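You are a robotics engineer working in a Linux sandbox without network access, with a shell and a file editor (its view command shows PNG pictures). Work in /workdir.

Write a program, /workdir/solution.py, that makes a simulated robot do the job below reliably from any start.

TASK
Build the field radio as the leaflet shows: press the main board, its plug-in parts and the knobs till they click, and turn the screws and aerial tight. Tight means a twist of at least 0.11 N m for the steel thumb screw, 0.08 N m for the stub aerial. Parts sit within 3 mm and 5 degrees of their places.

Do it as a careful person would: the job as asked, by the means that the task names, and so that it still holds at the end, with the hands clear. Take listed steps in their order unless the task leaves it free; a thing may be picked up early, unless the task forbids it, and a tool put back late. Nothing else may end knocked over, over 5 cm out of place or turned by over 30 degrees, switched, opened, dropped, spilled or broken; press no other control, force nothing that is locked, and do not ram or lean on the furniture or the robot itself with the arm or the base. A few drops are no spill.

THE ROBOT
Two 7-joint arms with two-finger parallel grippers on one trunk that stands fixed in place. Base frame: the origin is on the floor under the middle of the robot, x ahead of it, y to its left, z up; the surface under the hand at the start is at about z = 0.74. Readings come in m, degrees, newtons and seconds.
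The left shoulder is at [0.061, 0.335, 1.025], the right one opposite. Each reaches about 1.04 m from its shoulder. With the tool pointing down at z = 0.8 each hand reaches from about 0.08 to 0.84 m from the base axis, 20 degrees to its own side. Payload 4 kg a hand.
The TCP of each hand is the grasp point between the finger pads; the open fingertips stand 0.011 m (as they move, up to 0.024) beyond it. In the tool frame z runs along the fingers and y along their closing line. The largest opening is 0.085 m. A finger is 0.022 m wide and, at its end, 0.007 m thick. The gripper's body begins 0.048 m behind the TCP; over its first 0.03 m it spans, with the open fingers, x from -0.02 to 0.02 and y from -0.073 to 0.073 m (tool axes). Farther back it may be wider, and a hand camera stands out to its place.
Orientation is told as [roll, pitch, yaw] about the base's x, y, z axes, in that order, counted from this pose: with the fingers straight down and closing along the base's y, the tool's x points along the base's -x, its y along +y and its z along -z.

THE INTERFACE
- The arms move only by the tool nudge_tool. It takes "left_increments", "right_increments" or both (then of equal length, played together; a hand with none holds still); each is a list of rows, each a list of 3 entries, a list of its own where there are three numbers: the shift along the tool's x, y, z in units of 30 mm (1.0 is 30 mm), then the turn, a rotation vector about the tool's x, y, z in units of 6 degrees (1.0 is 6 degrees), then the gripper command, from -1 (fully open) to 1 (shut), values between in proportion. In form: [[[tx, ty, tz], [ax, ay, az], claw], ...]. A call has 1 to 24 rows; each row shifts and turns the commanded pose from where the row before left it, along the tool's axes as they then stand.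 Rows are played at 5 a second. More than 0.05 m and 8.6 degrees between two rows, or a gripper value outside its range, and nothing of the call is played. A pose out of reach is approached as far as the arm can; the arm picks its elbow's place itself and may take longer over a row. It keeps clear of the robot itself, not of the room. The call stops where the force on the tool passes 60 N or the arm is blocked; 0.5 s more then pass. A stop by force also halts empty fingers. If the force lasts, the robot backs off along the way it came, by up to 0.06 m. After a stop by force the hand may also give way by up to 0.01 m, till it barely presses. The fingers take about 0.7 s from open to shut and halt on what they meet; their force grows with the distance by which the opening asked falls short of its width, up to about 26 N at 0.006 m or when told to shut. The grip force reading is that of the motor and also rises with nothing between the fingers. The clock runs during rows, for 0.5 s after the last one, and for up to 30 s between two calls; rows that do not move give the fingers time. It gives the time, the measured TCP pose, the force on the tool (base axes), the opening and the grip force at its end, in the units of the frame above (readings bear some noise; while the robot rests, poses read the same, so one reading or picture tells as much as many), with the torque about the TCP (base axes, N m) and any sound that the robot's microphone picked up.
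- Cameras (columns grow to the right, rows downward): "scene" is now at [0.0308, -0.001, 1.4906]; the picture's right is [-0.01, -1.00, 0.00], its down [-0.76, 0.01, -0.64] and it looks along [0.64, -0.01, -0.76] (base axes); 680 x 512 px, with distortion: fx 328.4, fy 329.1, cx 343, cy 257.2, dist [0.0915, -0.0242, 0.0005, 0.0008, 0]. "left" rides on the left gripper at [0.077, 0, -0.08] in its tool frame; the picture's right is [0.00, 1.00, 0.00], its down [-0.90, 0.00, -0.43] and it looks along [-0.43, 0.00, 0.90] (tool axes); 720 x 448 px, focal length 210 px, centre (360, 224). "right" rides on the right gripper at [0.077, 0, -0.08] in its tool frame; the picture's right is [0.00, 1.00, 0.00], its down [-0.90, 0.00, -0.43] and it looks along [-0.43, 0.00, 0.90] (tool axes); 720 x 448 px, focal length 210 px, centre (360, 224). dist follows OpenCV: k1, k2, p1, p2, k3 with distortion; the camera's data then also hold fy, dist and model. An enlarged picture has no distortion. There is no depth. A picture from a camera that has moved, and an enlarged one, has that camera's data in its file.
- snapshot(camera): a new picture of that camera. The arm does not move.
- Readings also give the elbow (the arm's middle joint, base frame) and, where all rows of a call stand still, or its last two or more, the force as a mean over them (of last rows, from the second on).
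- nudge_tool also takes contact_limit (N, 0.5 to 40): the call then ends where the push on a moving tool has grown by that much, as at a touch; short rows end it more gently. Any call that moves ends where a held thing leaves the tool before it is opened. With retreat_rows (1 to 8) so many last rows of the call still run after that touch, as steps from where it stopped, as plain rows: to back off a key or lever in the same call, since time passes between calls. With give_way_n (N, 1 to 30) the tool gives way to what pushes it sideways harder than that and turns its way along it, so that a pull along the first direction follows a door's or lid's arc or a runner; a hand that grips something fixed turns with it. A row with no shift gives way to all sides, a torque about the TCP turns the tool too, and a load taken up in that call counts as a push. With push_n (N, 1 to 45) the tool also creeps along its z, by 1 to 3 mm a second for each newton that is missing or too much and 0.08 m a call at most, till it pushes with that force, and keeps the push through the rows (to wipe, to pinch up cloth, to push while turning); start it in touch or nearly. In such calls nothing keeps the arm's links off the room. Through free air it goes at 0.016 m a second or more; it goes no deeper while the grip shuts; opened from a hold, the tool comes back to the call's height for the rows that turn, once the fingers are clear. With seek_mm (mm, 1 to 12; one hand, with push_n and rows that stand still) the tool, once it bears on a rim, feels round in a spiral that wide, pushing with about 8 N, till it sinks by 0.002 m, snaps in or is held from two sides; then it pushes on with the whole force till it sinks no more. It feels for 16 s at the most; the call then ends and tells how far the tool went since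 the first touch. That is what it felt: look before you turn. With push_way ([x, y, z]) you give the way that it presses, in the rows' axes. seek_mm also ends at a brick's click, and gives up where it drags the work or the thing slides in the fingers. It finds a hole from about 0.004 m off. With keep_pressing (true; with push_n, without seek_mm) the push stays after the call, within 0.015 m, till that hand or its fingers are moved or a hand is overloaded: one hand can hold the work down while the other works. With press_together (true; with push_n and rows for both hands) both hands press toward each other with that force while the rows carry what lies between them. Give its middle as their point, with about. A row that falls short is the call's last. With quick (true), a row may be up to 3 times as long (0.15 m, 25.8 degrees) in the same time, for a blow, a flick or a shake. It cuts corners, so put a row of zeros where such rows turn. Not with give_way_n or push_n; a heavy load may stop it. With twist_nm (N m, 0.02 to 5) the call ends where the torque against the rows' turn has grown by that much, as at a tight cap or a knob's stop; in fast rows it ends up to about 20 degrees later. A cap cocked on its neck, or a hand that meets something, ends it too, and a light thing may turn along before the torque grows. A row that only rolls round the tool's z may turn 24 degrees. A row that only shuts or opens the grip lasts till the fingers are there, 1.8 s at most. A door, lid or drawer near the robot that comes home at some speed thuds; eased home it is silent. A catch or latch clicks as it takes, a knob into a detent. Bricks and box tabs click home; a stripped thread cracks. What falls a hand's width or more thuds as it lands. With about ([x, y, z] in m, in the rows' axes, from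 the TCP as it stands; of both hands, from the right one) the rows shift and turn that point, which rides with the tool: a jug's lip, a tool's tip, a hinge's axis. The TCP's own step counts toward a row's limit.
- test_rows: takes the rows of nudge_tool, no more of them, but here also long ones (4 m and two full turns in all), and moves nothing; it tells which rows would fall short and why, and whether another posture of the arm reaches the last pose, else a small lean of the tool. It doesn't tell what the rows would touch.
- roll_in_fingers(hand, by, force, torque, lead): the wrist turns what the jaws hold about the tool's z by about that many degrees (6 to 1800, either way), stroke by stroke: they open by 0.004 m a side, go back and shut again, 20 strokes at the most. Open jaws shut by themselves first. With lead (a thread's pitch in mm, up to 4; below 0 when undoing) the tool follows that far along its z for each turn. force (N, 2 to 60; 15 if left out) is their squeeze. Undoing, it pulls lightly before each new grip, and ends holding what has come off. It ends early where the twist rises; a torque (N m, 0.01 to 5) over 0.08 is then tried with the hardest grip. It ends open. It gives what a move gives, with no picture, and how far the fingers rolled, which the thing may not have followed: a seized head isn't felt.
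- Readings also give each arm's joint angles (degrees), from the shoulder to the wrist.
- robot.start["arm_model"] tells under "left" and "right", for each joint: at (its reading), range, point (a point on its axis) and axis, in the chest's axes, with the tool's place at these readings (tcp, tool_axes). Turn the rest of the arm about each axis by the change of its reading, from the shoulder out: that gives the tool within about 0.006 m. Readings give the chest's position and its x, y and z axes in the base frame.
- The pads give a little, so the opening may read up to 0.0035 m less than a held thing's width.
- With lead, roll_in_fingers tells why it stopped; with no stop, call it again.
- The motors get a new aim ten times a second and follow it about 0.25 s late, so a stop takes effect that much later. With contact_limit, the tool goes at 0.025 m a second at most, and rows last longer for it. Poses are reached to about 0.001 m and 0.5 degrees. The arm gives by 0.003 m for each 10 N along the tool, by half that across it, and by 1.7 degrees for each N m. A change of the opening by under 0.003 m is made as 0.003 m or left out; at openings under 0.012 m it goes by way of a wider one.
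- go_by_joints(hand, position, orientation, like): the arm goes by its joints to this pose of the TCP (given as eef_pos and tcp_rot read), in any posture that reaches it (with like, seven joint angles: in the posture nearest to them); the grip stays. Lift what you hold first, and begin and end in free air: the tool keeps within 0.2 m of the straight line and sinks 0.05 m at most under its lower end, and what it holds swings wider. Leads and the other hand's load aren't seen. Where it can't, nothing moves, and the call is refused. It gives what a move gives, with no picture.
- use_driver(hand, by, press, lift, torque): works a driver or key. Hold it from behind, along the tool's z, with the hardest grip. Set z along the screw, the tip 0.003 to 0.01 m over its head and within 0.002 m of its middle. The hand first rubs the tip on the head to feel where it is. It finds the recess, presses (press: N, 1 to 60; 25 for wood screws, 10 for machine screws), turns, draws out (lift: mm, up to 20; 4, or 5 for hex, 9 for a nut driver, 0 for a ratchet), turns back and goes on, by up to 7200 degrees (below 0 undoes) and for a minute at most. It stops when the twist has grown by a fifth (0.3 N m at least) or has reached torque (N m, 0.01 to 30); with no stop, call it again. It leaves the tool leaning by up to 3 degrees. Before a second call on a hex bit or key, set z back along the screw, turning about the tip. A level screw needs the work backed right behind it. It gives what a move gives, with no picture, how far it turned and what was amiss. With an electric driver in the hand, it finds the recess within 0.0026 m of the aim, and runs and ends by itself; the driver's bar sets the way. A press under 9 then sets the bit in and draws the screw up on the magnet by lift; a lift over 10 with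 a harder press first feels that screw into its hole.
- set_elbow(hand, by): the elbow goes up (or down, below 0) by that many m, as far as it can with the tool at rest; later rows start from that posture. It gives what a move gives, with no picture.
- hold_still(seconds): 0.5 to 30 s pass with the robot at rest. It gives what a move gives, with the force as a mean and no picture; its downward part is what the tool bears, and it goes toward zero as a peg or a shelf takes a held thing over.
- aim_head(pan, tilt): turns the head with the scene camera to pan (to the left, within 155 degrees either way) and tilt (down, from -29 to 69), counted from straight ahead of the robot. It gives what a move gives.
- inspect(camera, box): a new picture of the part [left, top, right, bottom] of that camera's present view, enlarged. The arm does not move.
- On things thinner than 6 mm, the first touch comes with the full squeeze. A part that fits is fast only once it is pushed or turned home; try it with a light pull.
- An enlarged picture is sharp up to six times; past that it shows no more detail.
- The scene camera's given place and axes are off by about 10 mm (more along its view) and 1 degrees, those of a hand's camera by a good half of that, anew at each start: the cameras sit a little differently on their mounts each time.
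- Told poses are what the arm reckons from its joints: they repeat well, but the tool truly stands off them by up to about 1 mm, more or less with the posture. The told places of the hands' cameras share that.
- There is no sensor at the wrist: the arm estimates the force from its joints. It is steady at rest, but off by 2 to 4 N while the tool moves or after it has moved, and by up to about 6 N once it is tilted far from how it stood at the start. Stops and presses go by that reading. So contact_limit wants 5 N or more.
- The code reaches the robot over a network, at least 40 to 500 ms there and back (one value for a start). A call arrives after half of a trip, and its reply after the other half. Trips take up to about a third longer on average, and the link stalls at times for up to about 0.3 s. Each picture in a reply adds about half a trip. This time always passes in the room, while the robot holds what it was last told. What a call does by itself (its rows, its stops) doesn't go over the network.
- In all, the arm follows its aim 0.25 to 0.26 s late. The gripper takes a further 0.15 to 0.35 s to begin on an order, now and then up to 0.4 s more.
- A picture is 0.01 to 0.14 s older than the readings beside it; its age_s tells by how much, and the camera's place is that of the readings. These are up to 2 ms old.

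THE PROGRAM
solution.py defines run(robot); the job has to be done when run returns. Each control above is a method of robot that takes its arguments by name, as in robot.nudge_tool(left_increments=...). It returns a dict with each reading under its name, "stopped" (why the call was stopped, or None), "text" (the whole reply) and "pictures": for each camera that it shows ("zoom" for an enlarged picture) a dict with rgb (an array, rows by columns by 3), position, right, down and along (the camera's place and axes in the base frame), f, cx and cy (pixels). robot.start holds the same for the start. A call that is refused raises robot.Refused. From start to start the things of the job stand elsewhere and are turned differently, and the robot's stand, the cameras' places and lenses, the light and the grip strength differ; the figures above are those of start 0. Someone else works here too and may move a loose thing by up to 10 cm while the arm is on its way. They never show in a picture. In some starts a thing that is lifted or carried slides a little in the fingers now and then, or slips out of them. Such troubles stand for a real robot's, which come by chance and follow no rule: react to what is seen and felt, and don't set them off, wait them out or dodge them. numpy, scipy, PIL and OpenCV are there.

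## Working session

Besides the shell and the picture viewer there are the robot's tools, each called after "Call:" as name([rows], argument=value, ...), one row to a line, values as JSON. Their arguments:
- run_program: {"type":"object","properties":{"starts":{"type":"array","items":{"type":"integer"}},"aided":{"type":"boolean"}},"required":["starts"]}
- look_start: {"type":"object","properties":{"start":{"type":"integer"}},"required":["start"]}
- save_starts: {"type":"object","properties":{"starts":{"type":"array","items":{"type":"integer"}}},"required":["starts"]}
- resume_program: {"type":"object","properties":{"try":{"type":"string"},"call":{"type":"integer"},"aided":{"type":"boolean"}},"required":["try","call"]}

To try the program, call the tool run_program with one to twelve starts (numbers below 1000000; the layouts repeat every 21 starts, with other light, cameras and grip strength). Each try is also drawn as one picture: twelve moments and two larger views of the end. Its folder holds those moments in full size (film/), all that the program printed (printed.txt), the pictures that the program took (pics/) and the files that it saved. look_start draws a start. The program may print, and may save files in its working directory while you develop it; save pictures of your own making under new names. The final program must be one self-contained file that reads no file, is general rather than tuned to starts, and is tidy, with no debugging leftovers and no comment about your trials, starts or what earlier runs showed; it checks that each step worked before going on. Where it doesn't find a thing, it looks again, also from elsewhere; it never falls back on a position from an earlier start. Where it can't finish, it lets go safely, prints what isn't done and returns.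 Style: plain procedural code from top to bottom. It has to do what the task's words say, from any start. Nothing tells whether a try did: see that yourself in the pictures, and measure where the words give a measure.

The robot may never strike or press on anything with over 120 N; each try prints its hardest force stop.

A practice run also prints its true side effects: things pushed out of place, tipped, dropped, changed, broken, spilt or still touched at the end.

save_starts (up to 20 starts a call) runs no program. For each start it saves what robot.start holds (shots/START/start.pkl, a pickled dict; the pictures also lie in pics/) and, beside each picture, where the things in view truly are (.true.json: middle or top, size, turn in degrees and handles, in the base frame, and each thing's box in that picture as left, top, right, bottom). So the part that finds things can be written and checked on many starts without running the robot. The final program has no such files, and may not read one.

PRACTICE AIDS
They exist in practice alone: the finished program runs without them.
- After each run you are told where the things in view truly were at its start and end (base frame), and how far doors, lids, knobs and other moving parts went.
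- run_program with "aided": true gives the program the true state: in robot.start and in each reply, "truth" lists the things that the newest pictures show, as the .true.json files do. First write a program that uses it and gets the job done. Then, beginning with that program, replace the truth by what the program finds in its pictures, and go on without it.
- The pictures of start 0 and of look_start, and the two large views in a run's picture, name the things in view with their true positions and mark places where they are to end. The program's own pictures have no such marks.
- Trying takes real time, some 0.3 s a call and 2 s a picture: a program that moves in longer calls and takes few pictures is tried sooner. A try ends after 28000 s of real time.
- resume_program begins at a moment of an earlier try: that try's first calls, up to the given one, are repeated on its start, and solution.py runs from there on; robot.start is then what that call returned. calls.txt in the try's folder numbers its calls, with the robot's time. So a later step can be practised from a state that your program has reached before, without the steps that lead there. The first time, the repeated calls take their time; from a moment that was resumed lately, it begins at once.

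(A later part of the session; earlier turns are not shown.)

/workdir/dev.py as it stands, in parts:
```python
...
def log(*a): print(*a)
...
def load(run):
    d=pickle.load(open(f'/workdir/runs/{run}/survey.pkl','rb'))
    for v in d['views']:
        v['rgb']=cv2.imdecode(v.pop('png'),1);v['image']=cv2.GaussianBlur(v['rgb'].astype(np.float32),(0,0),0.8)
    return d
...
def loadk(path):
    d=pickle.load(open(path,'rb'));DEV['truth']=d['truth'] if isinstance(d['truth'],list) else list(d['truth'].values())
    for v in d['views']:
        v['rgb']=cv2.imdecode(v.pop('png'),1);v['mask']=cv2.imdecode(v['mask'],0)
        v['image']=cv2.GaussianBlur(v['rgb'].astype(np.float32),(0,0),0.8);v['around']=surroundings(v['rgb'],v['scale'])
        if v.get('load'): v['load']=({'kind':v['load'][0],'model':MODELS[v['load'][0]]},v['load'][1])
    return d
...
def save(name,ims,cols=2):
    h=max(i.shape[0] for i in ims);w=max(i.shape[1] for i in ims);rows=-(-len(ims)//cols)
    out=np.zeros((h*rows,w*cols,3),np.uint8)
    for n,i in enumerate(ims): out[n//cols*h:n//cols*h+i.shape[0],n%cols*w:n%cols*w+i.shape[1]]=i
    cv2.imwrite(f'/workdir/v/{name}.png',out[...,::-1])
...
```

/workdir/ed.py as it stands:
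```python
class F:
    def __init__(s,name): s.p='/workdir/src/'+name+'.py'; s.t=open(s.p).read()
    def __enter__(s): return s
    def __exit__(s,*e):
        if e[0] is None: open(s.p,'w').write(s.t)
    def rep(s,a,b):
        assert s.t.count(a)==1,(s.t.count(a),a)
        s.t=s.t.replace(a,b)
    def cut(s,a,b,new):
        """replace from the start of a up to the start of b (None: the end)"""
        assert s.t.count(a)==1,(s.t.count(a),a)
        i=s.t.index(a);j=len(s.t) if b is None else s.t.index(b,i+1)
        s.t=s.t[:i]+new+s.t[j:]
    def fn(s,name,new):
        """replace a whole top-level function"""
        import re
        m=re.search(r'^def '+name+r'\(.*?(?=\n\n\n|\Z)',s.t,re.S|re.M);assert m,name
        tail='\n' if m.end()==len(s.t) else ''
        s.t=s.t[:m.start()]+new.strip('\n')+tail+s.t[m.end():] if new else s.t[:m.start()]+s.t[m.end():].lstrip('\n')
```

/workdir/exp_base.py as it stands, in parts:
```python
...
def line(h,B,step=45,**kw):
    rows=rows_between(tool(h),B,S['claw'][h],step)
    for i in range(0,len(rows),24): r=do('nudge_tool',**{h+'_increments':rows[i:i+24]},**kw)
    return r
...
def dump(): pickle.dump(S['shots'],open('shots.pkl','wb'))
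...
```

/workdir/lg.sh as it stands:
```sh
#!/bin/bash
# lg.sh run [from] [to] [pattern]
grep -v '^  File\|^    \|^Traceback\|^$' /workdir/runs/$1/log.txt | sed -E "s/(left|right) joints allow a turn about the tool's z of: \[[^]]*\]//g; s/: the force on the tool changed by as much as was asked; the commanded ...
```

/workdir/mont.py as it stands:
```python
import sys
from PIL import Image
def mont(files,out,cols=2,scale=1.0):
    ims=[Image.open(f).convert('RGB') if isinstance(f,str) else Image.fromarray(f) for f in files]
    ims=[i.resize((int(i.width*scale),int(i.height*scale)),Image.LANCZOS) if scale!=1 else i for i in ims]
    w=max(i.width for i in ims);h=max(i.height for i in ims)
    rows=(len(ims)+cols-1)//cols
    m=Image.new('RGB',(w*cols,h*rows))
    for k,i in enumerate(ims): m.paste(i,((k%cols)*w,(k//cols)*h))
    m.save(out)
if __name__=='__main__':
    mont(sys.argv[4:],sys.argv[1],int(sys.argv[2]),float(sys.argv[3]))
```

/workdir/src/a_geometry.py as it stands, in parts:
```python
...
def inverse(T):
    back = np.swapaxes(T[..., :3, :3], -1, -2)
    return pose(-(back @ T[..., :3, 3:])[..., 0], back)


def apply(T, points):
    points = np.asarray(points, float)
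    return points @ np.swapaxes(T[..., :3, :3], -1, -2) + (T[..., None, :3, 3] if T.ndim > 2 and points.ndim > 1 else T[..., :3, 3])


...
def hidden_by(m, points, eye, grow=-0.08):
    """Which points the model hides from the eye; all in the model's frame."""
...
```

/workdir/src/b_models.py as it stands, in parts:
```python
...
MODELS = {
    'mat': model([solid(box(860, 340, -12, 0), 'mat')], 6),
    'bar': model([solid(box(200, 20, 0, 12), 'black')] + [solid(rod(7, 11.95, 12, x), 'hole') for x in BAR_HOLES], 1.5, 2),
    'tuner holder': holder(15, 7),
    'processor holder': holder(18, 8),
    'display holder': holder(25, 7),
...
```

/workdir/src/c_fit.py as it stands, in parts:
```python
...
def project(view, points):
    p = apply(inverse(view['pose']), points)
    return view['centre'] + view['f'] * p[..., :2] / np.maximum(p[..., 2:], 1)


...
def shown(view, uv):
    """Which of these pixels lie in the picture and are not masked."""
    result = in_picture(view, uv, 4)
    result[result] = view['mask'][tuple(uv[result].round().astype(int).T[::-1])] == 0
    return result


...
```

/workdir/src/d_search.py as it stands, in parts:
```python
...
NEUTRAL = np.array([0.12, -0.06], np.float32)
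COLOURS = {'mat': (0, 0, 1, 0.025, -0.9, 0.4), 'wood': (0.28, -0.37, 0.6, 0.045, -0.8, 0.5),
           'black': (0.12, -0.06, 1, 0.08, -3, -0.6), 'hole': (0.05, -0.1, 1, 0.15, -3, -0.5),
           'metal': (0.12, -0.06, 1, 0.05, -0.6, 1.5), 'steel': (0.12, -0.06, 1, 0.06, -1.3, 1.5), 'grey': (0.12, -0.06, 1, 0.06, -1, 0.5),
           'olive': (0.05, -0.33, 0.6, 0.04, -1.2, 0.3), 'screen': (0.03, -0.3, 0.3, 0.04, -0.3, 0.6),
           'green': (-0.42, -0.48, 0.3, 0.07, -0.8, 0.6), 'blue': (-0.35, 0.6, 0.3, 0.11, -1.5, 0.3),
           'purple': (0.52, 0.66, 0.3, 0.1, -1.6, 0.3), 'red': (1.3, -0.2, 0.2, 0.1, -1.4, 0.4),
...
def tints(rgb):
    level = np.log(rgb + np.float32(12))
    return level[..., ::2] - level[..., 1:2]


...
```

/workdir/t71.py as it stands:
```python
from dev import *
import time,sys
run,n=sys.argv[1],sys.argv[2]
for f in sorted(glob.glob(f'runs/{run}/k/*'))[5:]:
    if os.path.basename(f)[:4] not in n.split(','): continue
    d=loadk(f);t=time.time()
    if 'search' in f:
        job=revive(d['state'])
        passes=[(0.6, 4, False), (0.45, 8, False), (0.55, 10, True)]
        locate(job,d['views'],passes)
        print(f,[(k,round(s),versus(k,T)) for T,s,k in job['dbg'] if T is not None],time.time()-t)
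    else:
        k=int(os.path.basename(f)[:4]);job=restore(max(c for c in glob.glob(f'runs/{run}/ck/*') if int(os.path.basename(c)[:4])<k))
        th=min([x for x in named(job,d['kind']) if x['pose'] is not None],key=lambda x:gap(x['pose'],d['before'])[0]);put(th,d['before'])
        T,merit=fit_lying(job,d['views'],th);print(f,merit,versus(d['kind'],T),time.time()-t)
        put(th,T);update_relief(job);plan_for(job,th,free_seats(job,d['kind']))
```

View /workdir/v/a.png

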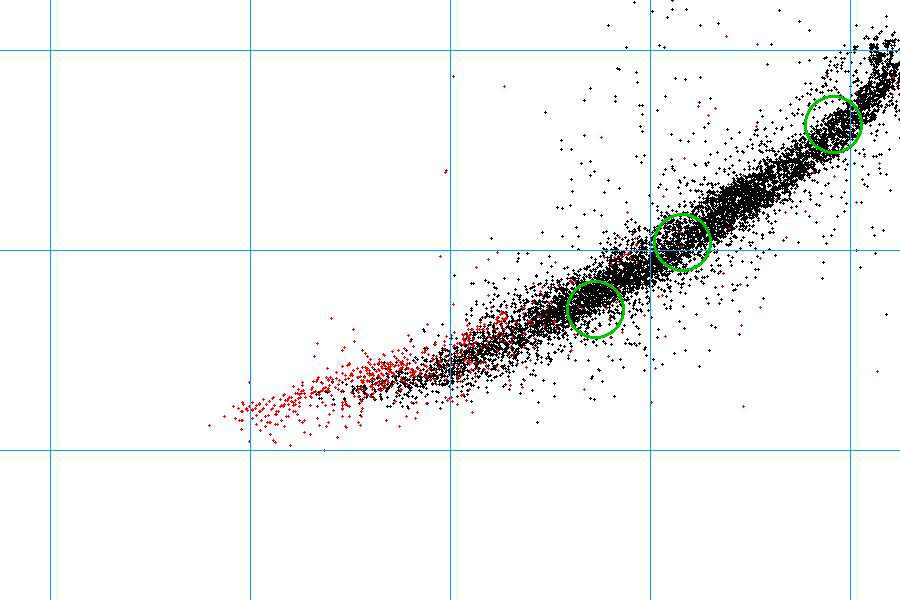

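```bash
cd /workdir; export OMP_NUM_THREADS=1 OPENBLAS_NUM_THREADS=1; cat > t78.py <<'E'
from dev import *
import sys,collections
rows=collections.defaultdict(list)
def sample(views,m,T,mat):
    g=m['faces'][(np.array(m['materials'])==mat)]
    for v in views:
        p=g[~hidden_by(m,g[:,0]+0.1*g[:,1],apply(inverse(T),v['pose'][:3,3])),0];uv=project(v,apply(T,p));ok=shown(v,uv)
        if ok.sum()<10: continue
        ij=tuple(uv[ok].round().astype(int).T[::-1]);rgb=cv2.medianBlur(v['rgb'],3)[ij].astype(np.float32)
        t=tints(rgb)-v['cast'];b=np.log((rgb.mean(1)+12)/(v['around'][ij]+12.))
        i=np.random.default_rng(0).integers(0,len(t),30);rows[mat].append(np.c_[t,b][i])
for kind,mat in (('tuner','red'),('processor','blue'),('display','purple'),('battery','orange'),('board','green'),('lid','olive'),('aerial','brass')):
    for f in sorted(glob.glob(f'runs/0[12][0459]_*/k/*close_{kind}*'))[-40:]:
        d=loadk(f)
        if d['score']>1.1: sample(d['views'],MODELS[kind],d['T'],mat)
rows['green']+=[np.c_[t,b][::10] for tag,t,b in pickle.load(open('/tmp/green.pkl','rb'))]
pickle.dump(dict(rows),open('/tmp/tints.pkl','wb'))
E
python t78.py; cat > t79.py <<'E'
from dev import *
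rows=pickle.load(open('/tmp/tints.pkl','rb'));ims=[]
col=dict(red=(255,0,0),blue=(0,0,255),purple=(160,0,200),orange=(255,140,0),green=(0,150,0),olive=(110,110,0),brass=(0,0,0))
for mode in (0,1):
    f=(lambda t:t) if mode==0 else (lambda t:np.where(t<0,np.expm1(t),t))
    im=np.full((800,800,3),255,np.uint8);P=lambda p:(int(330+p[0]*190),int(330-p[1]*190))
    for mat,r in rows.items():
        for p in f(np.vstack(r)[:,:2]-NEUTRAL): cv2.circle(im,P(p),1,col[mat],-1)
    for mat in rows:
        c=COLOURS[mat];pure=f(np.array(c[:2])-NEUTRAL);cv2.line(im,P(pure*c[2]),P(pure*1.4),(0,220,255),2);cv2.circle(im,P(pure*1.4),int(c[3]*190),(0,220,255),2)
    ims.append(im)
save('a',ims,2)
E
python t79.py
```

```text
(no output)
```

View /workdir/v/a.png

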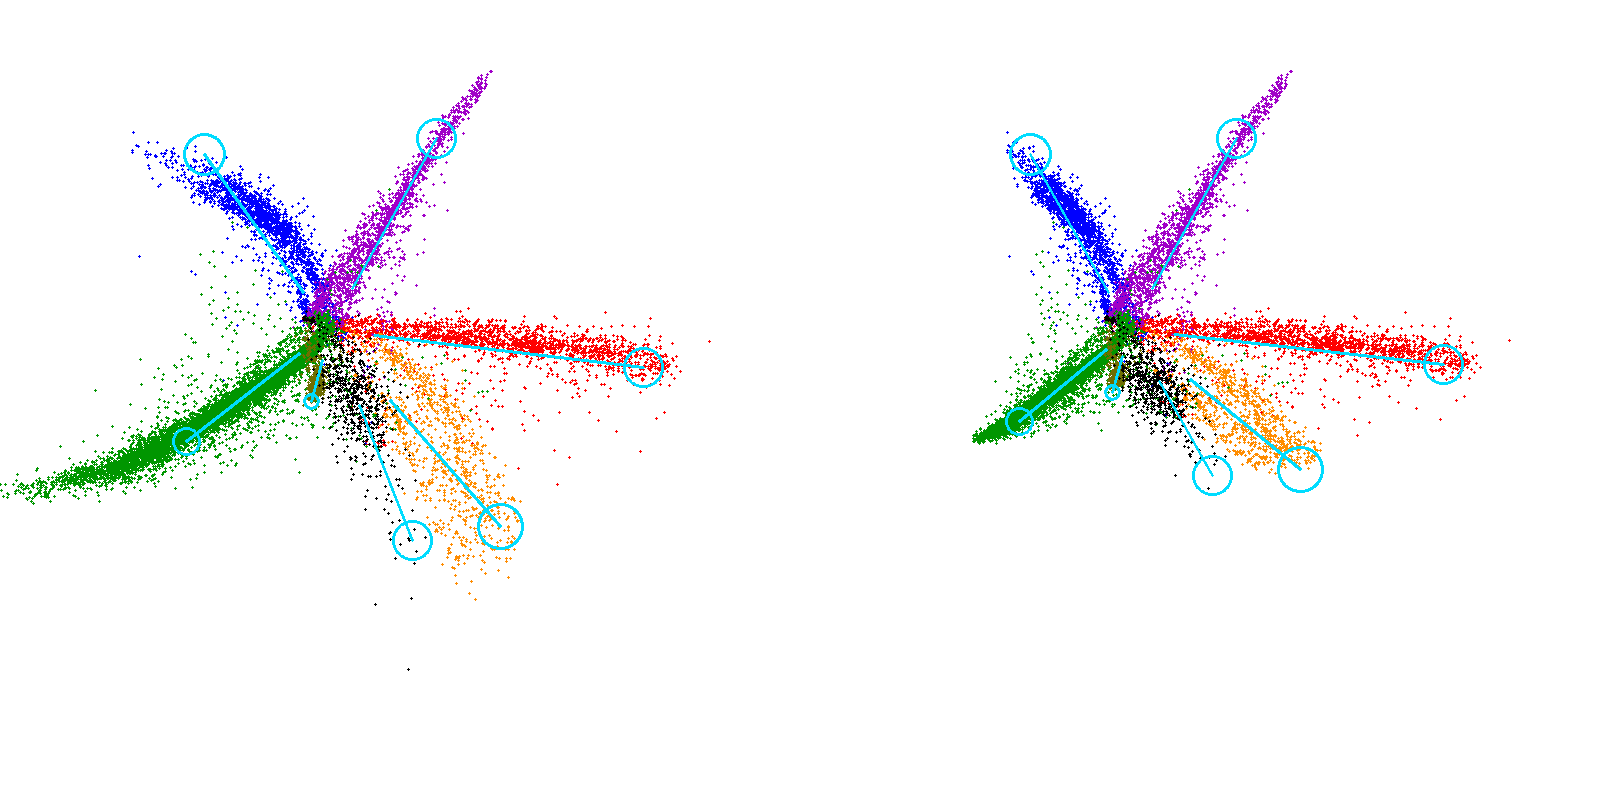

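```bash
cd /workdir; export OMP_NUM_THREADS=1 OPENBLAS_NUM_THREADS=1; cp -r src src_bak8; python - <<'E'
from ed import F
with F('d_search') as f:
    f.rep("'green': (-0.42, -0.48, 0.3, 0.07, -0.8, 0.6)","'green': (-0.8, -0.68, 0.21, 0.07, -0.8, 0.6)")
    f.rep("'purple': (0.52, 0.66, 0.3, 0.1, -1.6, 0.3)","'purple': (0.67, 0.87, 0.23, 0.1, -1.6, 0.3)")
    f.rep('''def colour_maps(rgb''','''def unbent(tint):
    """Tints counted from white, on scales along which glare moves a colour in a straight line."""
    red, blue = np.moveaxis(tint - NEUTRAL, -1, 0)
    return np.stack([np.where(red < 0, np.expm1(red), red), blue], -1)


def colour_maps(rgb''')
    f.rep("tint, brightness = tints(rgb) - cast - NEUTRAL, np","tint, brightness = unbent(tints(rgb) - cast), np")
    f.rep("pure = np.float32((red, blue)) - NEUTRAL","pure = unbent(np.float32((red, blue)))")
E
python t71.py 020_start37 0105,0161,0213,0265,0321 2>&1 | cut -c1-700; cat t58.py
```

```text
located board 400 [706. 179. 780.] 14 True
runs/020_start37/k/0105_search_board.pkl [('board', 65, '<err [-52.7  47.   15.2] yaw 92 tilt 17/14>'), ('board', 65, '<err [-52.7  47.   15.2] yaw 92 tilt 17/14>'), ('board', 400, '<err [ 0.7 -0.6 -0.9] yaw 0 tilt 14/14>')] 16.891693592071533
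located board 392 [706. 179. 781.] 14 True
runs/020_start37/k/0161_search_board.pkl [('board', 44, '<err [-53.2  47.8  16.9] yaw 90 tilt 9/14>'), ('board', 44, '<err [-53.2  47.8  16.9] yaw 90 tilt 9/14>'), ('board', 392, '<err [ 0.6 -0.5 -0.2] yaw 0 tilt 14/14>'), ('board', -41, '<err [ 35.8 195.6   1.1] yaw 179 tilt 12/14>')] 22.348560571670532
located board 456 [706. 180. 781.] 15 True
runs/020_start37/k/0213_search_board.pkl [('board', -26, '<err [-41.6  21.5  -6.7] yaw 118 tilt 0/14>'), ('board', -26, '<err [-41.6  21.5  -6.7] yaw 118 tilt 0/14>'), ('board', 456, '<err [ 0.6 -0.5  0.3] yaw 0 tilt 15/14>'), ('board', -35, '<err [ 33.3 250.6 -16.3] yaw 178 tilt 15/14>')] 23.487067699432373
located board 320 [706. 180. 782.] 15 True
runs/020_start37/k/0265_search_board.pkl [('board', -25, '<err [ -4.2  18.6 -43. ] yaw -91 tilt 0/14>'), ('board', -25, '<err [ -4.2  18.6 -43. ] yaw -91 tilt 0/14>'), ('board', 320, '<err [0.6 0.4 0.7] yaw 0 tilt 15/14>'), ('board', -29, '<err [ 39.6 198.   23. ] yaw 178 tilt 20/14>')] 26.442419290542603
located board 458 [706. 179. 781.] 14 True
runs/020_start37/k/0321_search_board.pkl [('board', 52, '<err [-53.5  47.9  13.3] yaw 90 tilt 11/14>'), ('board', 52, '<err [-53.5  47.9  13.3] yaw 90 tilt 11/14>'), ('board', 458, '<err [ 0.6 -0.5  0.3] yaw 0 tilt 14/14>'), ('board', -66, '<err [ 39.7 225.8  23.6] yaw 179 tilt 20/14>')] 22.518201112747192
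from dev import *
import sys,time,dev
for run in sys.argv[1:]:
    d=loadk(glob.glob(f'runs/{run}/k/*_survey_*')[0]); old=restore(sorted(glob.glob(f'runs/{run}/ck/*'))[0])
    job=restore(sorted(glob.glob(f'runs/{run}/ck/*'))[0]); job['things']=[t for t in job['things'] if t['kind']=='case']
    views=[v for v in d['views'] if v['f']>215]
    L=[];dev.log=lambda *a:L.append(a);t0=time.time()
    locate(job,views,[(0.6, 4, False), (0.3, 8, False)])
    print(run,len(views),round(time.time()-t0),' '.join(f"{a[1][:6]}:{a[2]/CLEAR[a[1]]:.2f}" for a in L),[k for k in SIGNS if missing(job,k)])
    for t in job['things']:
        o=min((o for o in standing(old) if o['kind']==t['kind']),key=lambda o:np.linalg.norm(middle_of(o)-middle_of(t)),default=None)
        if o is None or np.linalg.norm(middle_of(o)-middle_of(t))>3: print('  differs',t['kind'],middle_of(t).round(),o and middle_of(o).round())
    print('  perches',[round(s) for T,s,k in job['dbg'] if k=='screw' and T is not None and any(gap(T,P)[0]<6 for P in perches(job,'screw'))])
```

```bash
cd /workdir; W=215 ./lg.sh 020_start36 195 760 'close|pick|FEED|SOUGHT|PRESSED|FELT|TROUBLE|push_n|sits|set down|located|ROUGH|SHOVE' | head -120; grep -m30 located runs/020_start36/log.txt | grep -E 'processor|crystal' | cut -c1-120
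```

```text
[198 369s w1033] {push_n: 34} right [714.6 -24.2 806.5] F [-8.2 -7.2 35.4] w 0.0 | stops so far: 1
[198 369s w1033] FELT display True -1.1 <err [-0.7 -0.4 0.5] yaw -1 tilt 0/0>
[206 395s w1098] close crystal 1.3 moved [ 0.4 0.5 -2.7] <err [-1.2 -0.9 0.2] tilt 90/90>
[209 417s w1138] pick crystal left short 2.1 width 21 28.4 lean 21.0 spare 7 off [ 1.3 0.2 -1.8 0. -0. 0.1]
[211 419s w1144] TROUBLE the fingers missed the crystal
[218 448s w1208] close crystal 1.41 moved [0.5 0.4 0.7] <err [-0.7 -0.5 0.9] tilt 90/90>
[222 473s w1244] pick crystal right short -1.4 width 21 21.2 lean 20.0 spare 7 off [-0.9 0. 1.4 0.2 -0.1 0.2]
[229 491s w1281] set down, short -0.3
[237 505s w1306] close crystal 1.41 moved [-0.1 -1.1 -0.2] <err [-0.1 -0.3 0.5] tilt 90/90>
[241 519s w1324] pick crystal right short 1.4 width 21 20.8 lean 60.0 spare 14 off [ 1. -0.7 -0.6 -0.1 -0.1 0. ]
[251 533s w1351] FEED crystal short 5.0 rim 7 lean 30.0 off [0.1 0.2]
[252 535s w1357] {push_n: 20} right [714.9 11.1 792.3] F [-3.4 -5.9 20.5] w 20.8 | heard: snap stops so far: 1
[252 535s w1357] PRESSED crystal True short -0.3
[255 539s w1365] sits crystal [0.97 0.24 0.17 0.35] [ 0.1 -0. -0.2 0.1 0.2 -0.2] <err [0.1 1.1 0.6] yaw 0 tilt 0/0>
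[261 548s w1382] close buzzer 1.49 moved [-0.4 -0.1 0.1] <err [-0. -0.3 0.6] yaw -18 tilt 0/0>
[270 563s w1403] close buzzer 1.49 moved [-0.1 0.1 -0.1] <err [-0.1 -0.2 0.5] yaw 36 tilt 0/0>
[274 572s w1414] pick buzzer right short -0.6 width 15 15.2 lean 10.0 spare 14 off [ 0.3 -0.3 0.1 0.2 -0.3 -0.1]
[284 584s w1445] FEED buzzer short 1.5 rim 7 lean 10.0 off [0.7 0. ]
[285 586s w1452] {push_n: 20} right [715.1 2.8 798.1] F [-2. -4.6 20. ] w 14.8 | heard: snap stops so far: 1
[285 586s w1452] PRESSED buzzer True short 0.1
[288 590s w1461] sits buzzer [0.79 0.33 0.23 0.22] [ 0. -0. -0. 0.1 -0.1 -0. ] <err [ 0.2 -0.1 0.3] yaw -1 tilt 0/0>
[293 597s w1475] close battery 1.35 moved [-0.5 -0.2 -1.4] <err [-0. -0.5 0.4] yaw 0 tilt 0/0>
[297 606s w1486] pick battery right short 0.1 width 48 48.0 lean 0.0 spare 14 off [ 0.1 0.7 -0.3 0.2 -0. 0.4]
[307 620s w1518] FEED battery short 0.2 rim 6.8 lean 0.0 off [ 0.3 -0.1]
[308 622s w1524] {push_n: 12} right [706.4 -64.9 786.5] F [-2.1 -2.9 11.5] w 48.0 | stops so far: 1
[308 622s w1524] PRESSED battery False short -0.0
[311 625s w1534] sits battery [0.94 0.59 0.23 0.28] [ 0.2 0.3 0.4 0.1 0.1 -0. ] <err [-0.1 -0.9 0.6] yaw -1 tilt 0/0>
[316 634s w1546] close shield 1.29 moved [ 0.6 0.2 -0.3] <err [ 0.5 -0.4 0.3] yaw 0 tilt 0/0>
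[320 644s w1557] pick shield right short -1.4 width 40 40.0 lean 21.0 spare 14 off [ 0.6 0. 0.4 -0.1 -0. 0.1]
[330 657s w1591] FEED shield short -0.6 rim 3.9 lean 20.0 off [-0. 0.]
[331 659s w1599] {push_n: 20} right [714.9 78.1 792.7] F [-3.5 -6.4 21.4] w 40.0 | stops so far: 1
[331 659s w1599] PRESSED shield False short -1.0
[341 681s w1638] {push_n: 34} left [715. 83.8 808.4] F [-5.8 1.2 35.5] w 0.0 | heard: snap stops so far: 1
[341 681s w1638] FELT shield True -1.5 <err [-0.5 0.3 -0.8] yaw 0 tilt 0/0>
[348 688s w1654] sits board [0.81 0.61 0.48 0.21] [-0. 0.1 -0.1 -0.5 0. -0.1] <err [0.4 0.2 0.5] yaw -1 tilt 0/0>
[348 688s w1654] sits processor [0.28 0.23 0.16 0.13] [-0. 0. -0. 0.6 0.3 0.4] <err [23.3 2.2 1.6] tilt 0/49>
[348 688s w1654] sits battery [0.88 0.82 0.22 0.22] [-0.1 0.4 0.5 0.9 0. 0.3] <err [-0. -0.9 0.9] yaw -1 tilt 0/0>
[348 688s w1654] sits display [0.94 0.89 0.3 0.23] [-0.2 0.1 0.7 -0.2 -0.4 0.4] <err [-0.3 -0.8 0.5] yaw -1 tilt 0/0>
[348 688s w1655] sits buzzer [0.83 0.33 0.16 0.21] [ 0. -0. 0.1 0.4 -0.4 0. ] <err [0.5 0.2 0.5] yaw -1 tilt 0/0>
[348 688s w1655] sits crystal [0.72 0.16 0.1 0.36] [ 0.2 0. -0.7 -0.1 0.2 -0.1] <err [0.4 0.2 0.4] yaw 0 tilt 0/0>
[348 688s w1655] sits shield [0.94 0.89 0.53 0.27] [-0.2 0.1 0.2 0.9 -0.3 -0.3] <err [ 0.1 0.2 -0.4] yaw 0 tilt 0/0>
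[353 702s w1669] FELT processor False -4.9 <err [22.8 2.6 1.8] tilt 0/49>
[354 704s w1671] TROUBLE the processor is not in its place
[358 707s w1683] close processor 0.4 moved [ -8.1 -2.6 -14.9] <err [ 15.7 -0.1 -13.2] tilt 167/49>
[358 707s w1683] TROUBLE the processor is not where it was
[377 736s w1721] located processor 128 [691. 47. 773.] 46 True
[377 736s w1729] route processor ROUGH [(inf, None), (np.float64(18.1), np.int64(35)), (np.float64(17.4), np.int64(35))] [(left, [590, 213, 762], 2), (right, [725, -164, 762], 3)]
[383 753s w1751] close processor 1.12 moved [-0.4 0.1 -1. ] <err [-0.1 0.2 -0.1] tilt 49/49>
[383 753s w1757] route processor ROUGH [(inf, None), (np.float64(20.0), np.int64(34)), (np.float64(18.3), np.int64(34))] [(left, [590, 213, 763], 4), (right, [725, -164, 763], 4)]
[387 768s w1773] pick processor right short 0.6 width 34 6.4 lean 4.0 spare 14 off [ 2.2 -3.8 -9.3 0.7 0.1 -0.1]
[389 773s w1780] TROUBLE the fingers missed the processor
[389 773s w1787] route processor ROUGH [(inf, None), (np.float64(20.0), np.int64(34)), (np.float64(20.3), np.int64(34))] [(left, [590, 213, 763], 4), (right, [725, -164, 763], 4)]
[397 791s w1814] close processor 1.19 moved [-13.9 3.6 3. ] <err [ 0. -0.3 0.9] tilt 113/113>
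[397 791s w1820] route processor ROUGH [(inf, None), (np.float64(28.8), np.int64(18)), (np.float64(30.9), np.int64(18))] [(left, [565, 74, 774], 1), (right, [636, -309, 774], 9)]
[401 806s w1833] pick processor left short -0.5 width 18 10.8 lean 1.0 spare 7 off [ 0.4 0.6 -0. -0.4 0.1 -0.1]
[408 814s w1848] set down, short -0.4
[415 826s w1871] close processor 0.5 moved [-14.4 -16.9 -6.6] <err [ 2.6 10. 6.1] tilt 142/166>
[415 826s w1871] TROUBLE the processor is not where it was
[434 852s w1898] located processor 191 [545. 39. 759.] 165 False
[434 852s w1928] route processor ROUGH [(inf, None), (np.float64(3.9), np.int64(46)), (np.float64(3.9), np.int64(46))] [(left, [559, 66, 767], 1), (right, [635, -303, 767], 1)]
[441 886s w1957] close processor 1.36 moved [-0.3 0.2 -0.5] <err [-0.8 -0.8 0.7] tilt 167/166>
[441 886s w1982] route processor ROUGH [(inf, None), (np.float64(0.5), np.int64(25)), (np.float64(2.4), np.int64(25))] [(left, [563, 66, 767], 3), (right, [634, -301, 767], 3)]
[446 915s w2007] close processor 1.2 moved [ 0.6 0.2 -0.1] <err [-0.2 -0.6 0.6] tilt 167/166>
[446 915s w2031] route processor ROUGH [(inf, None), (np.float64(1.7), np.int64(46)), (np.float64(3.7), np.int64(46))] [(left, [559, 66, 767], 4), (right, [635, -303, 767], 4)]
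[451 942s w2054] close processor 1.37 moved [-0.7 -0.2 0.2] <err [-0.9 -0.8 0.8] tilt 166/166>
[451 942s w2080] route processor ROUGH [(inf, None), (np.float64(0.5), np.int64(25)), (np.float64(2.4), np.int64(25))] [(left, [563, 66, 767], 3), (right, [634, -301, 767], 3)]
[456 972s w2102] close processor 1.36 moved [ 0.5 0.2 -0. ] <err [-0.4 -0.5 0.8] tilt 167/166>
[456 972s w2126] route processor ROUGH [(inf, None), (np.float64(0.5), np.int64(25)), (np.float64(2.4), np.int64(25))] [(left, [563, 66, 767], 3), (right, [634, -301, 767], 3)]
[460 999s w2147] pick processor left short 0.0 width 25 24.0 lean 3.0 spare 14 off [-0.2 0.3 -0.2 -0. -0.1 -0.1]
[467 1008s w2162] set down, short 0.1
[477 1040s w2220] close processor 1.22 moved [ 0.1 -0.3 -0.2] <err [ 0.3 -0.4 0.7] tilt 167/166>
[481 1060s w2246] pick processor right short 0.5 width 40 25.2 lean 15.0 spare 14 off [ 1.5 -1.1 -6.2 -0. 0.5 0.2]
[483 1064s w2251] TROUBLE the fingers missed the processor
[483 1064s w2273] route processor ROUGH [(inf, None), (np.float64(3.8), np.int64(46)), (np.float64(3.8), np.int64(46))] [(left, [600, 404, 767], 0), (right, [645, -270, 767], 0)]
[490 1092s w2298] close processor 1.33 moved [ 6.2 -0.4 -0. ] <err [0.5 0.2 0.7] tilt 167/166>
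[497 1121s w2340] close processor 1.34 moved [0. 0.5 0.2] <err [0.5 0.7 0.9] tilt 167/166>
[501 1139s w2365] pick processor right short -0.7 width 40 39.6 lean 14.0 spare 14 off [-0.4 -0.2 -0.4 -0.3 0.2 -0.3]
[503 1141s w2375] TROUBLE there is no way to bring the processor to its place
[516 1171s w2420] close processor 1.32 moved [-0.5 -0.7 -1. ] <err [-0.6 -0.3 0.8] tilt 167/166>
[524 1202s w2465] close processor 1.34 moved [0.2 0.1 0. ] <err [-0.4 -0.1 0.8] tilt 167/166>
[528 1218s w2483] pick processor right short 0.6 width 40 25.6 lean 15.0 spare 14 off [-0.8 2. -6.4 -0.3 0.4 0.3]
[530 1221s w2488] TROUBLE the fingers missed the processor
[536 1243s w2526] close processor 1.36 moved [2.1 0.5 0.2] <err [-0.3 0.4 1. ] tilt 167/166>
[540 1259s w2547] pick processor right short 0.3 width 40 25.2 lean 13.0 spare 14 off [-1.6 0.6 -5.5 0.5 -0.2 0. ]
[542 1263s w2552] TROUBLE the fingers missed the processor
[562 1289s w2585] TROUBLE the processor is not to be seen
[614 1338s w2653] TROUBLE the processor is not to be seen
[670 1394s w2727] located processor 218 [578. 67. 759.] 166 False
[670 1394s w2748] route processor ROUGH [(inf, None), (np.float64(3.7), np.int64(46)), (np.float64(3.7), np.int64(46))] [(left, [581, 200, 767], 1), (right, [721, -161, 767], 1)]
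[678 1432s w2784] close processor 1.38 moved [-0. 0.6 -0.9] <err [-0.3 0.1 0.3] tilt 167/166>
[678 1432s w2809] route processor ROUGH [(inf, None), (np.float64(1.8), np.int64(46)), (np.float64(3.8), np.int64(46))] [(left, [563, 68, 767], 1), (right, [645, -270, 767], 1)]
[682 1463s w2833] pick processor left short 0.3 width 46 30.4 lean 1.0 spare 14 off [ 1.8 -0.8 -6. 0.6 0.4 0.2]
[684 1467s w2837] TROUBLE the fingers missed the processor
[684 1467s w2859] route processor ROUGH [(inf, None), (np.float64(4.0), np.int64(46)), (np.float64(3.8), np.int64(46))] [(left, [591, 205, 767], 2), (right, [645, -270, 767], 1)]
[692 1500s w2891] close processor 1.31 moved [ 6.6 -0.6 0.4] <err [ 0.3 -0.5 0.7] tilt 167/166>
[692 1500s w2911] route processor ROUGH [(inf, None), (np.float64(2.4), np.int64(24)), (np.float64(0.4), np.int64(24))] [(left, [563, 66, 767], 3), (right, [638, -301, 767], 3)]
[697 1530s w2939] close processor 1.3 moved [-0.6 0.4 0.2] <err [-0.3 -0.1 1. ] tilt 167/166>
[697 1530s w2966] route processor ROUGH [(inf, None), (np.float64(2.4), np.int64(24)), (np.float64(0.4), np.int64(24))] [(left, [563, 66, 767], 3), (right, [638, -301, 767], 3)]
[701 1560s w2992] pick processor right short -0.2 width 24 24.0 lean 3.0 spare 14 off [ 0.1 -0.1 -0.3 0. 0.3 0.1]
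[708 1568s w3008] set down, short 0.2
[717 1591s w3044] close processor 1.28 moved [-1.3 -0.5 0.2] <err [-0.7 0.5 1.2] tilt 167/166>
[721 1607s w3065] pick processor left short -0.8 width 40 40.4 lean 37.0 spare 14 off [ 0.6 -1. -0.4 -0.1 0. 0. ]
[728 1620s w3089] set down, short 1.5
[737 1635s w3112] close processor 1.36 moved [-0.9 0.6 -2.1] <err [0.2 0.3 0.2] tilt 109/110>
[741 1649s w3126] pick processor right short 0.3 width 40 40.0 lean 19.0 spare 14 off [ 0.4 -0.2 0.4 0.2 0.3 -0.1]
[748 1659s w3147] set down, short -0.1
[756 1671s w3168] close processor 1.35 moved [ 1.5 -0.9 0.3] <err [-0.2 0.5 0.9] tilt 59/60>
[760 1681s w3178] pick processor right short -0.0 width 40 40.0 lean 39.0 spare 14 off [-0.8 0.5 0. 0.1 0.2 -0.1]
[70 82s w237] located processor 201 [ 835. -246.  762.] 1 False
[70 82s w285] located processor holder 159 [ 794. -236.  759.] 0 False
[70 82s w285] located crystal holder 144 [ 720. -230.  759.] 1 False
[70 82s w398] located crystal 84 [796.  47. 761.] 98 False
[377 736s w1721] located processor 128 [691.  47. 773.] 46 True
[434 852s w1898] located processor 191 [545.  39. 759.] 165 False
[670 1394s w2727] located processor 218 [578.  67. 759.] 166 False
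```

```bash
cd /workdir; W=255 ./lg.sh 020_start36 96 198 | grep -v '== \|route' | head -70
```

```text
[96 157s w506] radio 0.8 [-0.2 0.1 -0.1 -0.2 0.2 0.1] at [704.7 19.8 752.4]
[96 157s w506] sits board [0.81 0.63 0.41 0.46] [-0. -0. -0.1 0.5 -0.4 0.2] <err [-0.2 -0.1 0.4] yaw 0 tilt 0/0>
[103 169s w524] close processor 1.33 moved [ 0.5 0.6 -1.4] <err [-0.3 -0.1 0.3] yaw 0 tilt 0/0>
[107 180s w535] pick processor right short 0.5 width 18 18.0 lean 10.0 spare 14 off [-0.2 -0.6 0.7 0.2 -0.2 0.2]
[109 181s w539] held processor [0. 0.] 0.79 0.79 [ 0.1 0.4 0.1 -0.3 -0. 0.9] <err [-0.7 0. -0.2] yaw 1 tilt 0/2>
[112 185s w548] held processor [0. 0.] 0.88 0.88 [-0.1 0. -0.1 -0.1 0. 0.1] <err [-0.8 -0.1 -0.5] yaw 0 tilt 1/2>
[113 185s w554] radio 0.72 [-0.3 -0.1 -0.4 0.3 0.5 -0.1] at [704.5 19.7 752.1]
[115 188s w558] held processor [0. 0.] 0.91 0.91 [ 0. 0. 0. -0.2 0. 0.2] <err [-0.8 -0. -0.8] yaw -0 tilt 1/1>
[116 188s w562] radio 0.72 [ 0. 0. -0.2 0.2 0.5 0. ] at [704.5 19.7 752.3]
[117 192s w569] FEED processor short 6.7 rim 7 lean 9.0 off [-0.7 0.8]
[118 209s w627] {push_n: 10, seek_mm: 3} right [694.7 48.6 798.4] F [ 8.4 -1.4 7.5] w 18.0 | the right tool went since the first touch: [-0.00, -0.00, -0.00]
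[118 209s w627] SOUGHT short -1.1 off [-4.1 -0.9]
[119 212s w636] {push_n: 20} right [694.2 48.9 797.5] F [ 3.4 -3.1 19.6] w 18.0 | 
[119 212s w636] PRESSED processor False short -2.0
[126 225s w661] radio 0.69 [ 1. -0.8 -0. 0. 0. 0.1] at [705.5 18.9 752.4]
[129 233s w675] {push_n: 34} left [719. 48.4 798.9] F [-8. 2.5 35.1] w 0.0 | 
[130 235s w684] {push_n: 42} left [719.9 48.1 800.1] F [-0.4 -1.4 2.1] w 0.0 | stops so far: 1 stopped in row 8 (left hand): the arm was blocked (hand on something outside); the commanded pose is now the measured one
[130 235s w684] FELT processor False -1.1 <err [18.4 1.9 0.6] yaw 0 tilt 0/36>
[136 241s w697] close tuner 1.34 moved [-0. 0.1 -0.5] <err [-0.2 -0.5 0.6] yaw 0 tilt 0/0>
[136 241s w697] pads 14.3 False <err [-0.2 -0.5 0.6] yaw 0 tilt 0/0>
[140 250s w709] pick tuner left short 0.7 width 30.0 30.0 lean 0.0 spare 14 off [ 0.8 0.3 -0.2 -0.1 -0.1 0.4]
[142 252s w713] held tuner [0. 0.] 0.93 0.93 [-0. -0.1 -0. -0.5 0. 0.5] <err [-0.4 0.2 0.4] yaw -0 tilt 1/2>
[145 256s w720] held tuner [0. 0.] 0.93 0.93 [-0. 0.1 -0. -0. 0. 0.1] <err [-0.2 0.3 0.3] yaw -1 tilt 0/1>
[146 256s w723] radio 0.67 [ 0.1 0.4 -0.1 0.1 0.1 -0.1] at [705.5 19.3 752.3]
[148 258s w728] held tuner [0. 0.] 0.93 0.93 [ 0. 0.1 0. 0.1 0. -0. ] <err [-0.2 -0.3 0.4] yaw -0 tilt 0/1>
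[149 258s w733] radio 0.55 [ 0.1 -0.1 0.3 0. 0.1 0.1] at [705.6 19.1 752.7]
[150 262s w743] FEED tuner short 8.9 rim 7 lean 0.0 off [0. 0.6]
[151 268s w762] {push_n: 10, seek_mm: 3} left [715.1 83.1 794. ] F [-1.4 -0.7 -0.7] w 30.0 | the left tool went since the first touch: [-0.00, 0.00, -0.00] heard: snap stops so far: 1 stopped in row 8 (left hand): it sank and bears again, or is held from 
[151 268s w762] SOUGHT short 0.3 off [-0.3 0.8]
[152 271s w769] {push_n: 20} left [715. 83. 793.3] F [-6.6 1.6 20.8] w 30.0 | stops so far: 1
[152 271s w769] PRESSED tuner True short -0.4
[157 277s w782] radio 0.66 [-0.4 -0.5 0.2 -0.1 0.2 0. ] at [705.2 18.6 752.6]
[160 285s w801] {push_n: 34} left [714.5 82.4 804.5] F [-10.9 4. 36. ] w 0.0 | stops so far: 1
[160 285s w801] FELT tuner True -0.7 <err [ 0.1 -1.3 0.2] yaw -1 tilt 0/1>
[169 301s w838] close display 1.45 moved [-0.1 -0.4 0.1] <err [ 0.3 -0.8 0. ] yaw -180 tilt 32/32>
[169 301s w838] pads -3.9 False <err [ 0.3 -0.8 0. ] yaw 0 tilt 32/32>
[175 316s w874] close display 1.42 moved [-0.3 0.3 0.8] <err [ 0.1 -0.4 0.8] yaw -0 tilt 32/32>
[175 316s w874] pads 3.5 False <err [ 0.1 -0.4 0.8] yaw -0 tilt 32/32>
[179 327s w888] pick display right short -0.5 width 34 34.0 lean 32.0 spare 14 off [-0.2 -0.3 0.2 0.2 0.3 -0.1]
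[181 328s w893] held display [0. 0.] 0.92 0.92 [ 0. 0. 0. 0. 0.1 -0.2] <err [-0. -0.5 1.3] yaw -0 tilt 32/32>
[184 333s w904] held display [0. 0.] 0.88 0.88 [-0.1 0.1 -0.1 -0.1 0.3 0.1] <err [-0.2 -0.2 0.8] yaw -1 tilt 0/0>
[185 333s w908] radio 0.67 [ 0.3 0.6 0.2 -0.1 0.3 -0.2] at [705.5 19.2 752.7]
[187 336s w918] held display [0. 0.] 0.95 0.95 [ 0. 0. 0. 0. 0.4 -0.1] <err [-0.4 0.6 0.5] yaw -0 tilt 0/0>
[188 336s w924] radio 0.63 [-0.1 0.1 0.1 -0. 0.3 0. ] at [705.5 19.3 752.5]
[189 341s w938] FEED display short 6.3 rim 7 lean 1.0 off [0.3 0.8]
[190 352s w985] {push_n: 10, seek_mm: 3} right [713.6 -24.2 798.5] F [-0.2 -0.7 2.3] w 34.0 | the right tool went since the first touch: [-0.00, -0.00, -0.00] heard: snap stops so far: 1 stopped in row 8 (right hand): it sank and bears again, or is held f
[190 352s w985] SOUGHT short 0.5 off [0.2 0.4]
[191 355s w996] {push_n: 20} right [713.4 -24.2 798.1] F [-3.3 -3.3 20.4] w 34.0 | stops so far: 1
[191 355s w996] PRESSED display True short 0.1
[195 361s w1012] radio 0.68 [-0.4 0.2 0.1 -0.2 0.2 0.1] at [705.1 19.5 752.5]
[198 369s w1033] {push_n: 34} right [714.6 -24.2 806.5] F [-8.2 -7.2 35.4] w 0.0 | stops so far: 1
[198 369s w1033] FELT display True -1.1 <err [-0.7 -0.4 0.5] yaw -1 tilt 0/0>
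```

```bash
cd /workdir; W=255 ./lg.sh 020_start38 96 260 | grep -v '== ' | head -75
```

```text
[98 180s w513] radio 0.81 [ 0.1 0. 0.5 -0. -0.1 -0.1] at [704.6 120. 752.8]
[98 180s w514] sits board [0.78 0.5 0.41 0.42] [-0.1 0.2 -0.7 0.4 0.8 0.2] <err [-0.4 0. 0.9] yaw -0 tilt 0/0>
[98 180s w523] route processor 8.5 [(right, [724, -307, 752], 0), (right, [555, 197, 752], 5), (left, [555, 197, 752], 0), (left, [715, 150, 766], 0)]
[106 199s w547] close processor 1.39 moved [-0.1 -0.2 -0.2] <err [-0.2 0.2 0.5] yaw -0 tilt 0/0>
[106 199s w551] route processor 8.6 [(right, [724, -308, 752], 5), (right, [555, 197, 752], 5), (left, [555, 197, 752], 0), (left, [715, 150, 766], 0)]
[110 214s w565] pick processor right short 0.4 width 40 0.0 lean 5.0 spare 14 off [ 0.5 0. -0.1 0.1 0. 0.1]
[112 217s w570] TROUBLE the fingers missed the processor
[112 217s w573] route processor 8.5 [(right, [724, -308, 752], 5), (right, [555, 197, 752], 5), (left, [555, 197, 752], 0), (left, [715, 150, 766], 0)]
[118 227s w592] close processor 0.28 moved [ -5.7 -2.1 -12.7] <err [-45. -89.9 -13.2] yaw 20 tilt 78/23>
[118 227s w592] TROUBLE the processor is not where it was
[130 241s w617] located processor 186 [ 763. -220. 762.] 20 False
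[130 241s w619] route processor 8.7 [(right, [760, -219, 754], 0), (right, [555, 197, 752], 20), (left, [555, 197, 752], 0), (left, [715, 150, 766], 0)]
[136 253s w636] close processor 1.37 moved [-0.1 0.1 -1. ] <err [-0.1 0.1 -0. ] yaw 1 tilt 23/23>
[136 253s w639] route processor 9.5 [(right, [760, -219, 753], 3), (right, [555, 197, 752], 20), (left, [555, 197, 752], 0), (left, [715, 150, 766], 0)]
[140 267s w651] pick processor right short 1.0 width 24 24.0 lean 2.0 spare 14 off [-0.5 -0.3 -1.3 -0.1 -0. -0.3]
[142 268s w655] held processor [0. 0.] 0.96 0.96 [0.1 0. 0.1 0.1 0.1 0.2] <err [-0.9 0.2 -0.1] yaw 0 tilt 23/23>
[142 268s w658] route processor 7.4 [(right, [0, 0, 0], 21), (right, [555, 197, 752], 21), (left, [555, 197, 752], 0), (left, [715, 150, 766], 0)]
[145 276s w671] held processor [0. 0.] 0.93 0.93 [-0. 0. -0. 0.2 0. 0. ] <err [-0.4 -0.3 -0.8] yaw -0 tilt 0/1>
[147 280s w680] set down, short -0.4
[149 284s w689] route processor 1.1 [(left, [556, 197, 752], 0), (left, [715, 150, 766], 0)]
[156 295s w711] close processor 1.35 moved [-0.8 0.8 0.8] <err [-0.9 0.1 0.9] yaw -1 tilt 0/0>
[156 295s w711] route processor 1.1 [(left, [555, 198, 753], 0), (left, [715, 150, 766], 0)]
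[160 308s w721] pick processor left short 0.7 width 18 17.9 lean 0.0 spare 14 off [-0.4 0.4 -0.5 -0.2 -0. 0.1]
[162 309s w724] held processor [0. 0.] 0.81 0.81 [ 0.2 0.3 0.1 -0.2 0. 0.5] <err [-0.2 1.1 0. ] yaw 1 tilt 0/3>
[162 309s w724] route processor 0.0 [(left, [0, 0, 0], 0), (left, [715, 150, 766], 0)]
[165 314s w733] held processor [0. 0.] 0.8 0.8 [ 0.1 -0. 0.1 -0.2 0. 0.2] <err [-0.9 -0.5 0.6] yaw -1 tilt 1/3>
[166 314s w736] radio 0.78 [-0.6 -0.5 0.5 -0.1 0.3 0.1] at [704. 119.5 752.8]
[168 318s w741] held processor [0. 0.] 0.83 0.83 [ 0. -0. -0. -0.3 0.1 0.1] <err [-0.9 0.1 -0.1] yaw -0 tilt 1/2>
[169 318s w746] radio 0.77 [ 0.1 0.1 0.7 0.1 0.4 -0. ] at [704.1 119.6 753. ]
[170 323s w757] FEED processor short 5.7 rim 7 lean 1.0 off [-0.7 -0.5]
[171 339s w818] {push_n: 10, seek_mm: 3} left [696.3 148.5 800.3] F [ 0.7 -0.1 0.6] w 17.9 | the left tool went since the first touch: [-0.00, 0, -0.00] stopped in row 8 (left hand): it sank and bears again, or is held from two sides; the commanded pose i
[171 339s w818] SOUGHT short -0.2 off [-5.5 -0.9]
[172 340s w825] route processor 0.0 [(left, [0, 0, 0], 1), (left, [714, 150, 766], 1)]
[174 342s w829] held processor [ 0. -2.4] 0.49 0.59 [-1.8 -0.1 -1.4 -0.1 -0. -0. ] <err [-3.7 -0.5 -1.2] yaw -0 tilt 0/11>
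[175 342s w835] radio 0.8 [-0.6 -0.6 0.4 -0.1 0.2 -0. ] at [703.5 119. 752.8]
[177 345s w842] held processor [0. 0.] 0.62 0.62 [-0. -0.1 -0. 0. -0. -0.2] <err [-3.7 -0.3 -0.4] yaw -1 tilt 0/11>
[178 345s w847] radio 0.78 [-0. 0. 0.6 -0.1 0.2 -0. ] at [703.5 119. 752.9]
[179 350s w859] FEED processor short 4.9 rim 7 lean 1.0 off [0.3 0. ]
[180 352s w868] {push_n: 20} left [702.9 148.7 803.3] F [-3.5 3.7 21. ] w 17.9 | 
[180 352s w868] PRESSED processor False short 4.4
[185 360s w891] radio 0.65 [ 0.5 0.5 0.3 0.2 -0.1 0. ] at [703.9 119.5 752.6]
[188 370s w912] {push_n: 34} left [718.3 149.4 806.5] F [-4.7 1.5 35.2] w 0.0 | 
[189 372s w919] {push_n: 42} left [718.4 149.4 806.4] F [-7. 1.7 44.1] w 0.0 | 
[189 372s w919] FELT processor False 5.0 <err [ 8. -0.6 -6.1] tilt 0/48>
[190 374s w926] TROUBLE the processor is not in its place
[190 374s w926] route processor 1.0 [(left, [714, 149, 766], 0), (left, [714, 149, 766], 0)]
[195 381s w948] close processor 1.3 moved [-5.9 -0.4 5.4] <err [-0.9 0.1 0.4] yaw 0 tilt 44/44>
[195 381s w951] route processor 9.5 [(left, [714, 149, 773], 14), (left, [554, 197, 752], 30), (left, [554, 197, 752], 0), (left, [714, 149, 766], 0)]
[199 394s w966] pick processor left short 0.3 width 24 24.0 lean 14.0 spare 14 off [-0.9 0.3 -0.4 0.3 -0. 0.3]
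[201 396s w973] held processor [0. 0.] 0.9 0.9 [ 0.2 0. 0.1 -0.4 -0.4 -0. ] <err [-0.3 0.2 0.8] yaw -0 tilt 44/44>
[201 396s w975] route processor 7.4 [(left, [0, 0, 0], 30), (left, [554, 197, 752], 30), (left, [554, 197, 752], 0), (left, [714, 149, 766], 0)]
[204 402s w993] held processor [0. 0.] 0.9 0.9 [-0. 0. -0. -0.2 -0.2 -0. ] <err [-0. -0.4 1.3] yaw 0 tilt 0/1>
[206 406s w999] set down, short 0.3
[208 410s w1006] route processor 1.0 [(left, [554, 197, 753], 0), (left, [714, 149, 766], 0)]
[213 415s w1027] close processor 1.34 moved [-0. -0. 0.2] <err [-0.5 -0.4 1.1] yaw 0 tilt 0/0>
[213 415s w1028] route processor 1.0 [(left, [554, 197, 753], 0), (left, [714, 149, 766], 0)]
[217 426s w1037] pick processor left short -0.1 width 18 17.9 lean 0.0 spare 14 off [ 0.7 0. -0.2 0.2 -0.1 -0.1]
[219 427s w1041] held processor [0. 0.] 0.81 0.81 [0. 0. 0. 0. 0. 0.2] <err [-0.8 -0.4 0.3] yaw 0 tilt 0/1>
[219 427s w1041] route processor 0.0 [(left, [0, 0, 0], 0), (left, [714, 149, 766], 0)]
[222 431s w1046] held processor [0. 0.] 0.8 0.8 [ 0. 0. 0. 0. 0. -0.] <err [-1. 0.1 0.5] yaw -0 tilt 0/1>
[223 431s w1049] radio 0.78 [-0.2 -0.8 0.2 -0.1 0.3 0.1] at [703.7 118.8 752.5]
[225 434s w1056] held processor [0. 0.] 0.86 0.86 [ 0. -0. 0. 0. 0. 0.] <err [-1.3 -0.5 0.6] yaw -0 tilt 1/1>
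[226 434s w1061] radio 0.76 [ 0. -0. 0.3 -0.2 0.3 0. ] at [703.7 118.7 752.6]
[227 439s w1075] FEED processor short 6.7 rim 7 lean 1.0 off [ 0.2 -1.1]
[228 446s w1095] {push_n: 10, seek_mm: 3} left [701.7 149.5 798.7] F [3.5 0.5 0.4] w 17.9 | the left tool went since the first touch: [-0.00, 0.00, -0.00] heard: snap stopped in row 8 (left hand): it sank and bears again, or is held from two sides; the co
[228 446s w1095] SOUGHT short -0.8 off [-0.9 0.5]
[229 448s w1103] {push_n: 20} left [701.6 149.4 797.9] F [-2.8 2. 21.1] w 17.9 | 
[229 448s w1103] PRESSED processor True short -1.6
[234 457s w1117] radio 0.7 [ 0.3 0.4 0.9 -0. 0.2 -0.2] at [704. 119.1 753.2]
[237 465s w1129] {push_n: 34} left [717. 148.8 799.5] F [-6.7 2.8 36.2] w 0.0 | 
[237 465s w1129] FELT processor True -2.3 <err [0.3 0.1 0.3] yaw -0 tilt 0/7>
[238 467s w1148] route tuner 11.5 [(right, [707, -143, 755], 28), (right, [711, -50, 752], 0), (left, [711, -50, 752], 10), (left, [714, 183, 766], 10)]
[245 482s w1167] close tuner 1.3 moved [ 0.3 -1.2 -0.9] <err [ 0.4 0.6 -0.4] yaw 1 tilt 30/29>
[245 482s w1167] pads 13.6 False <err [ 0.4 0.6 -0.4] yaw 1 tilt 30/29>
[245 482s w1173] route tuner 11.1 [(right, [707, -143, 754], 25), (right, [560, 193, 752], 5), (left, [560, 193, 752], 0), (left, [714, 183, 766], 0)]
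```

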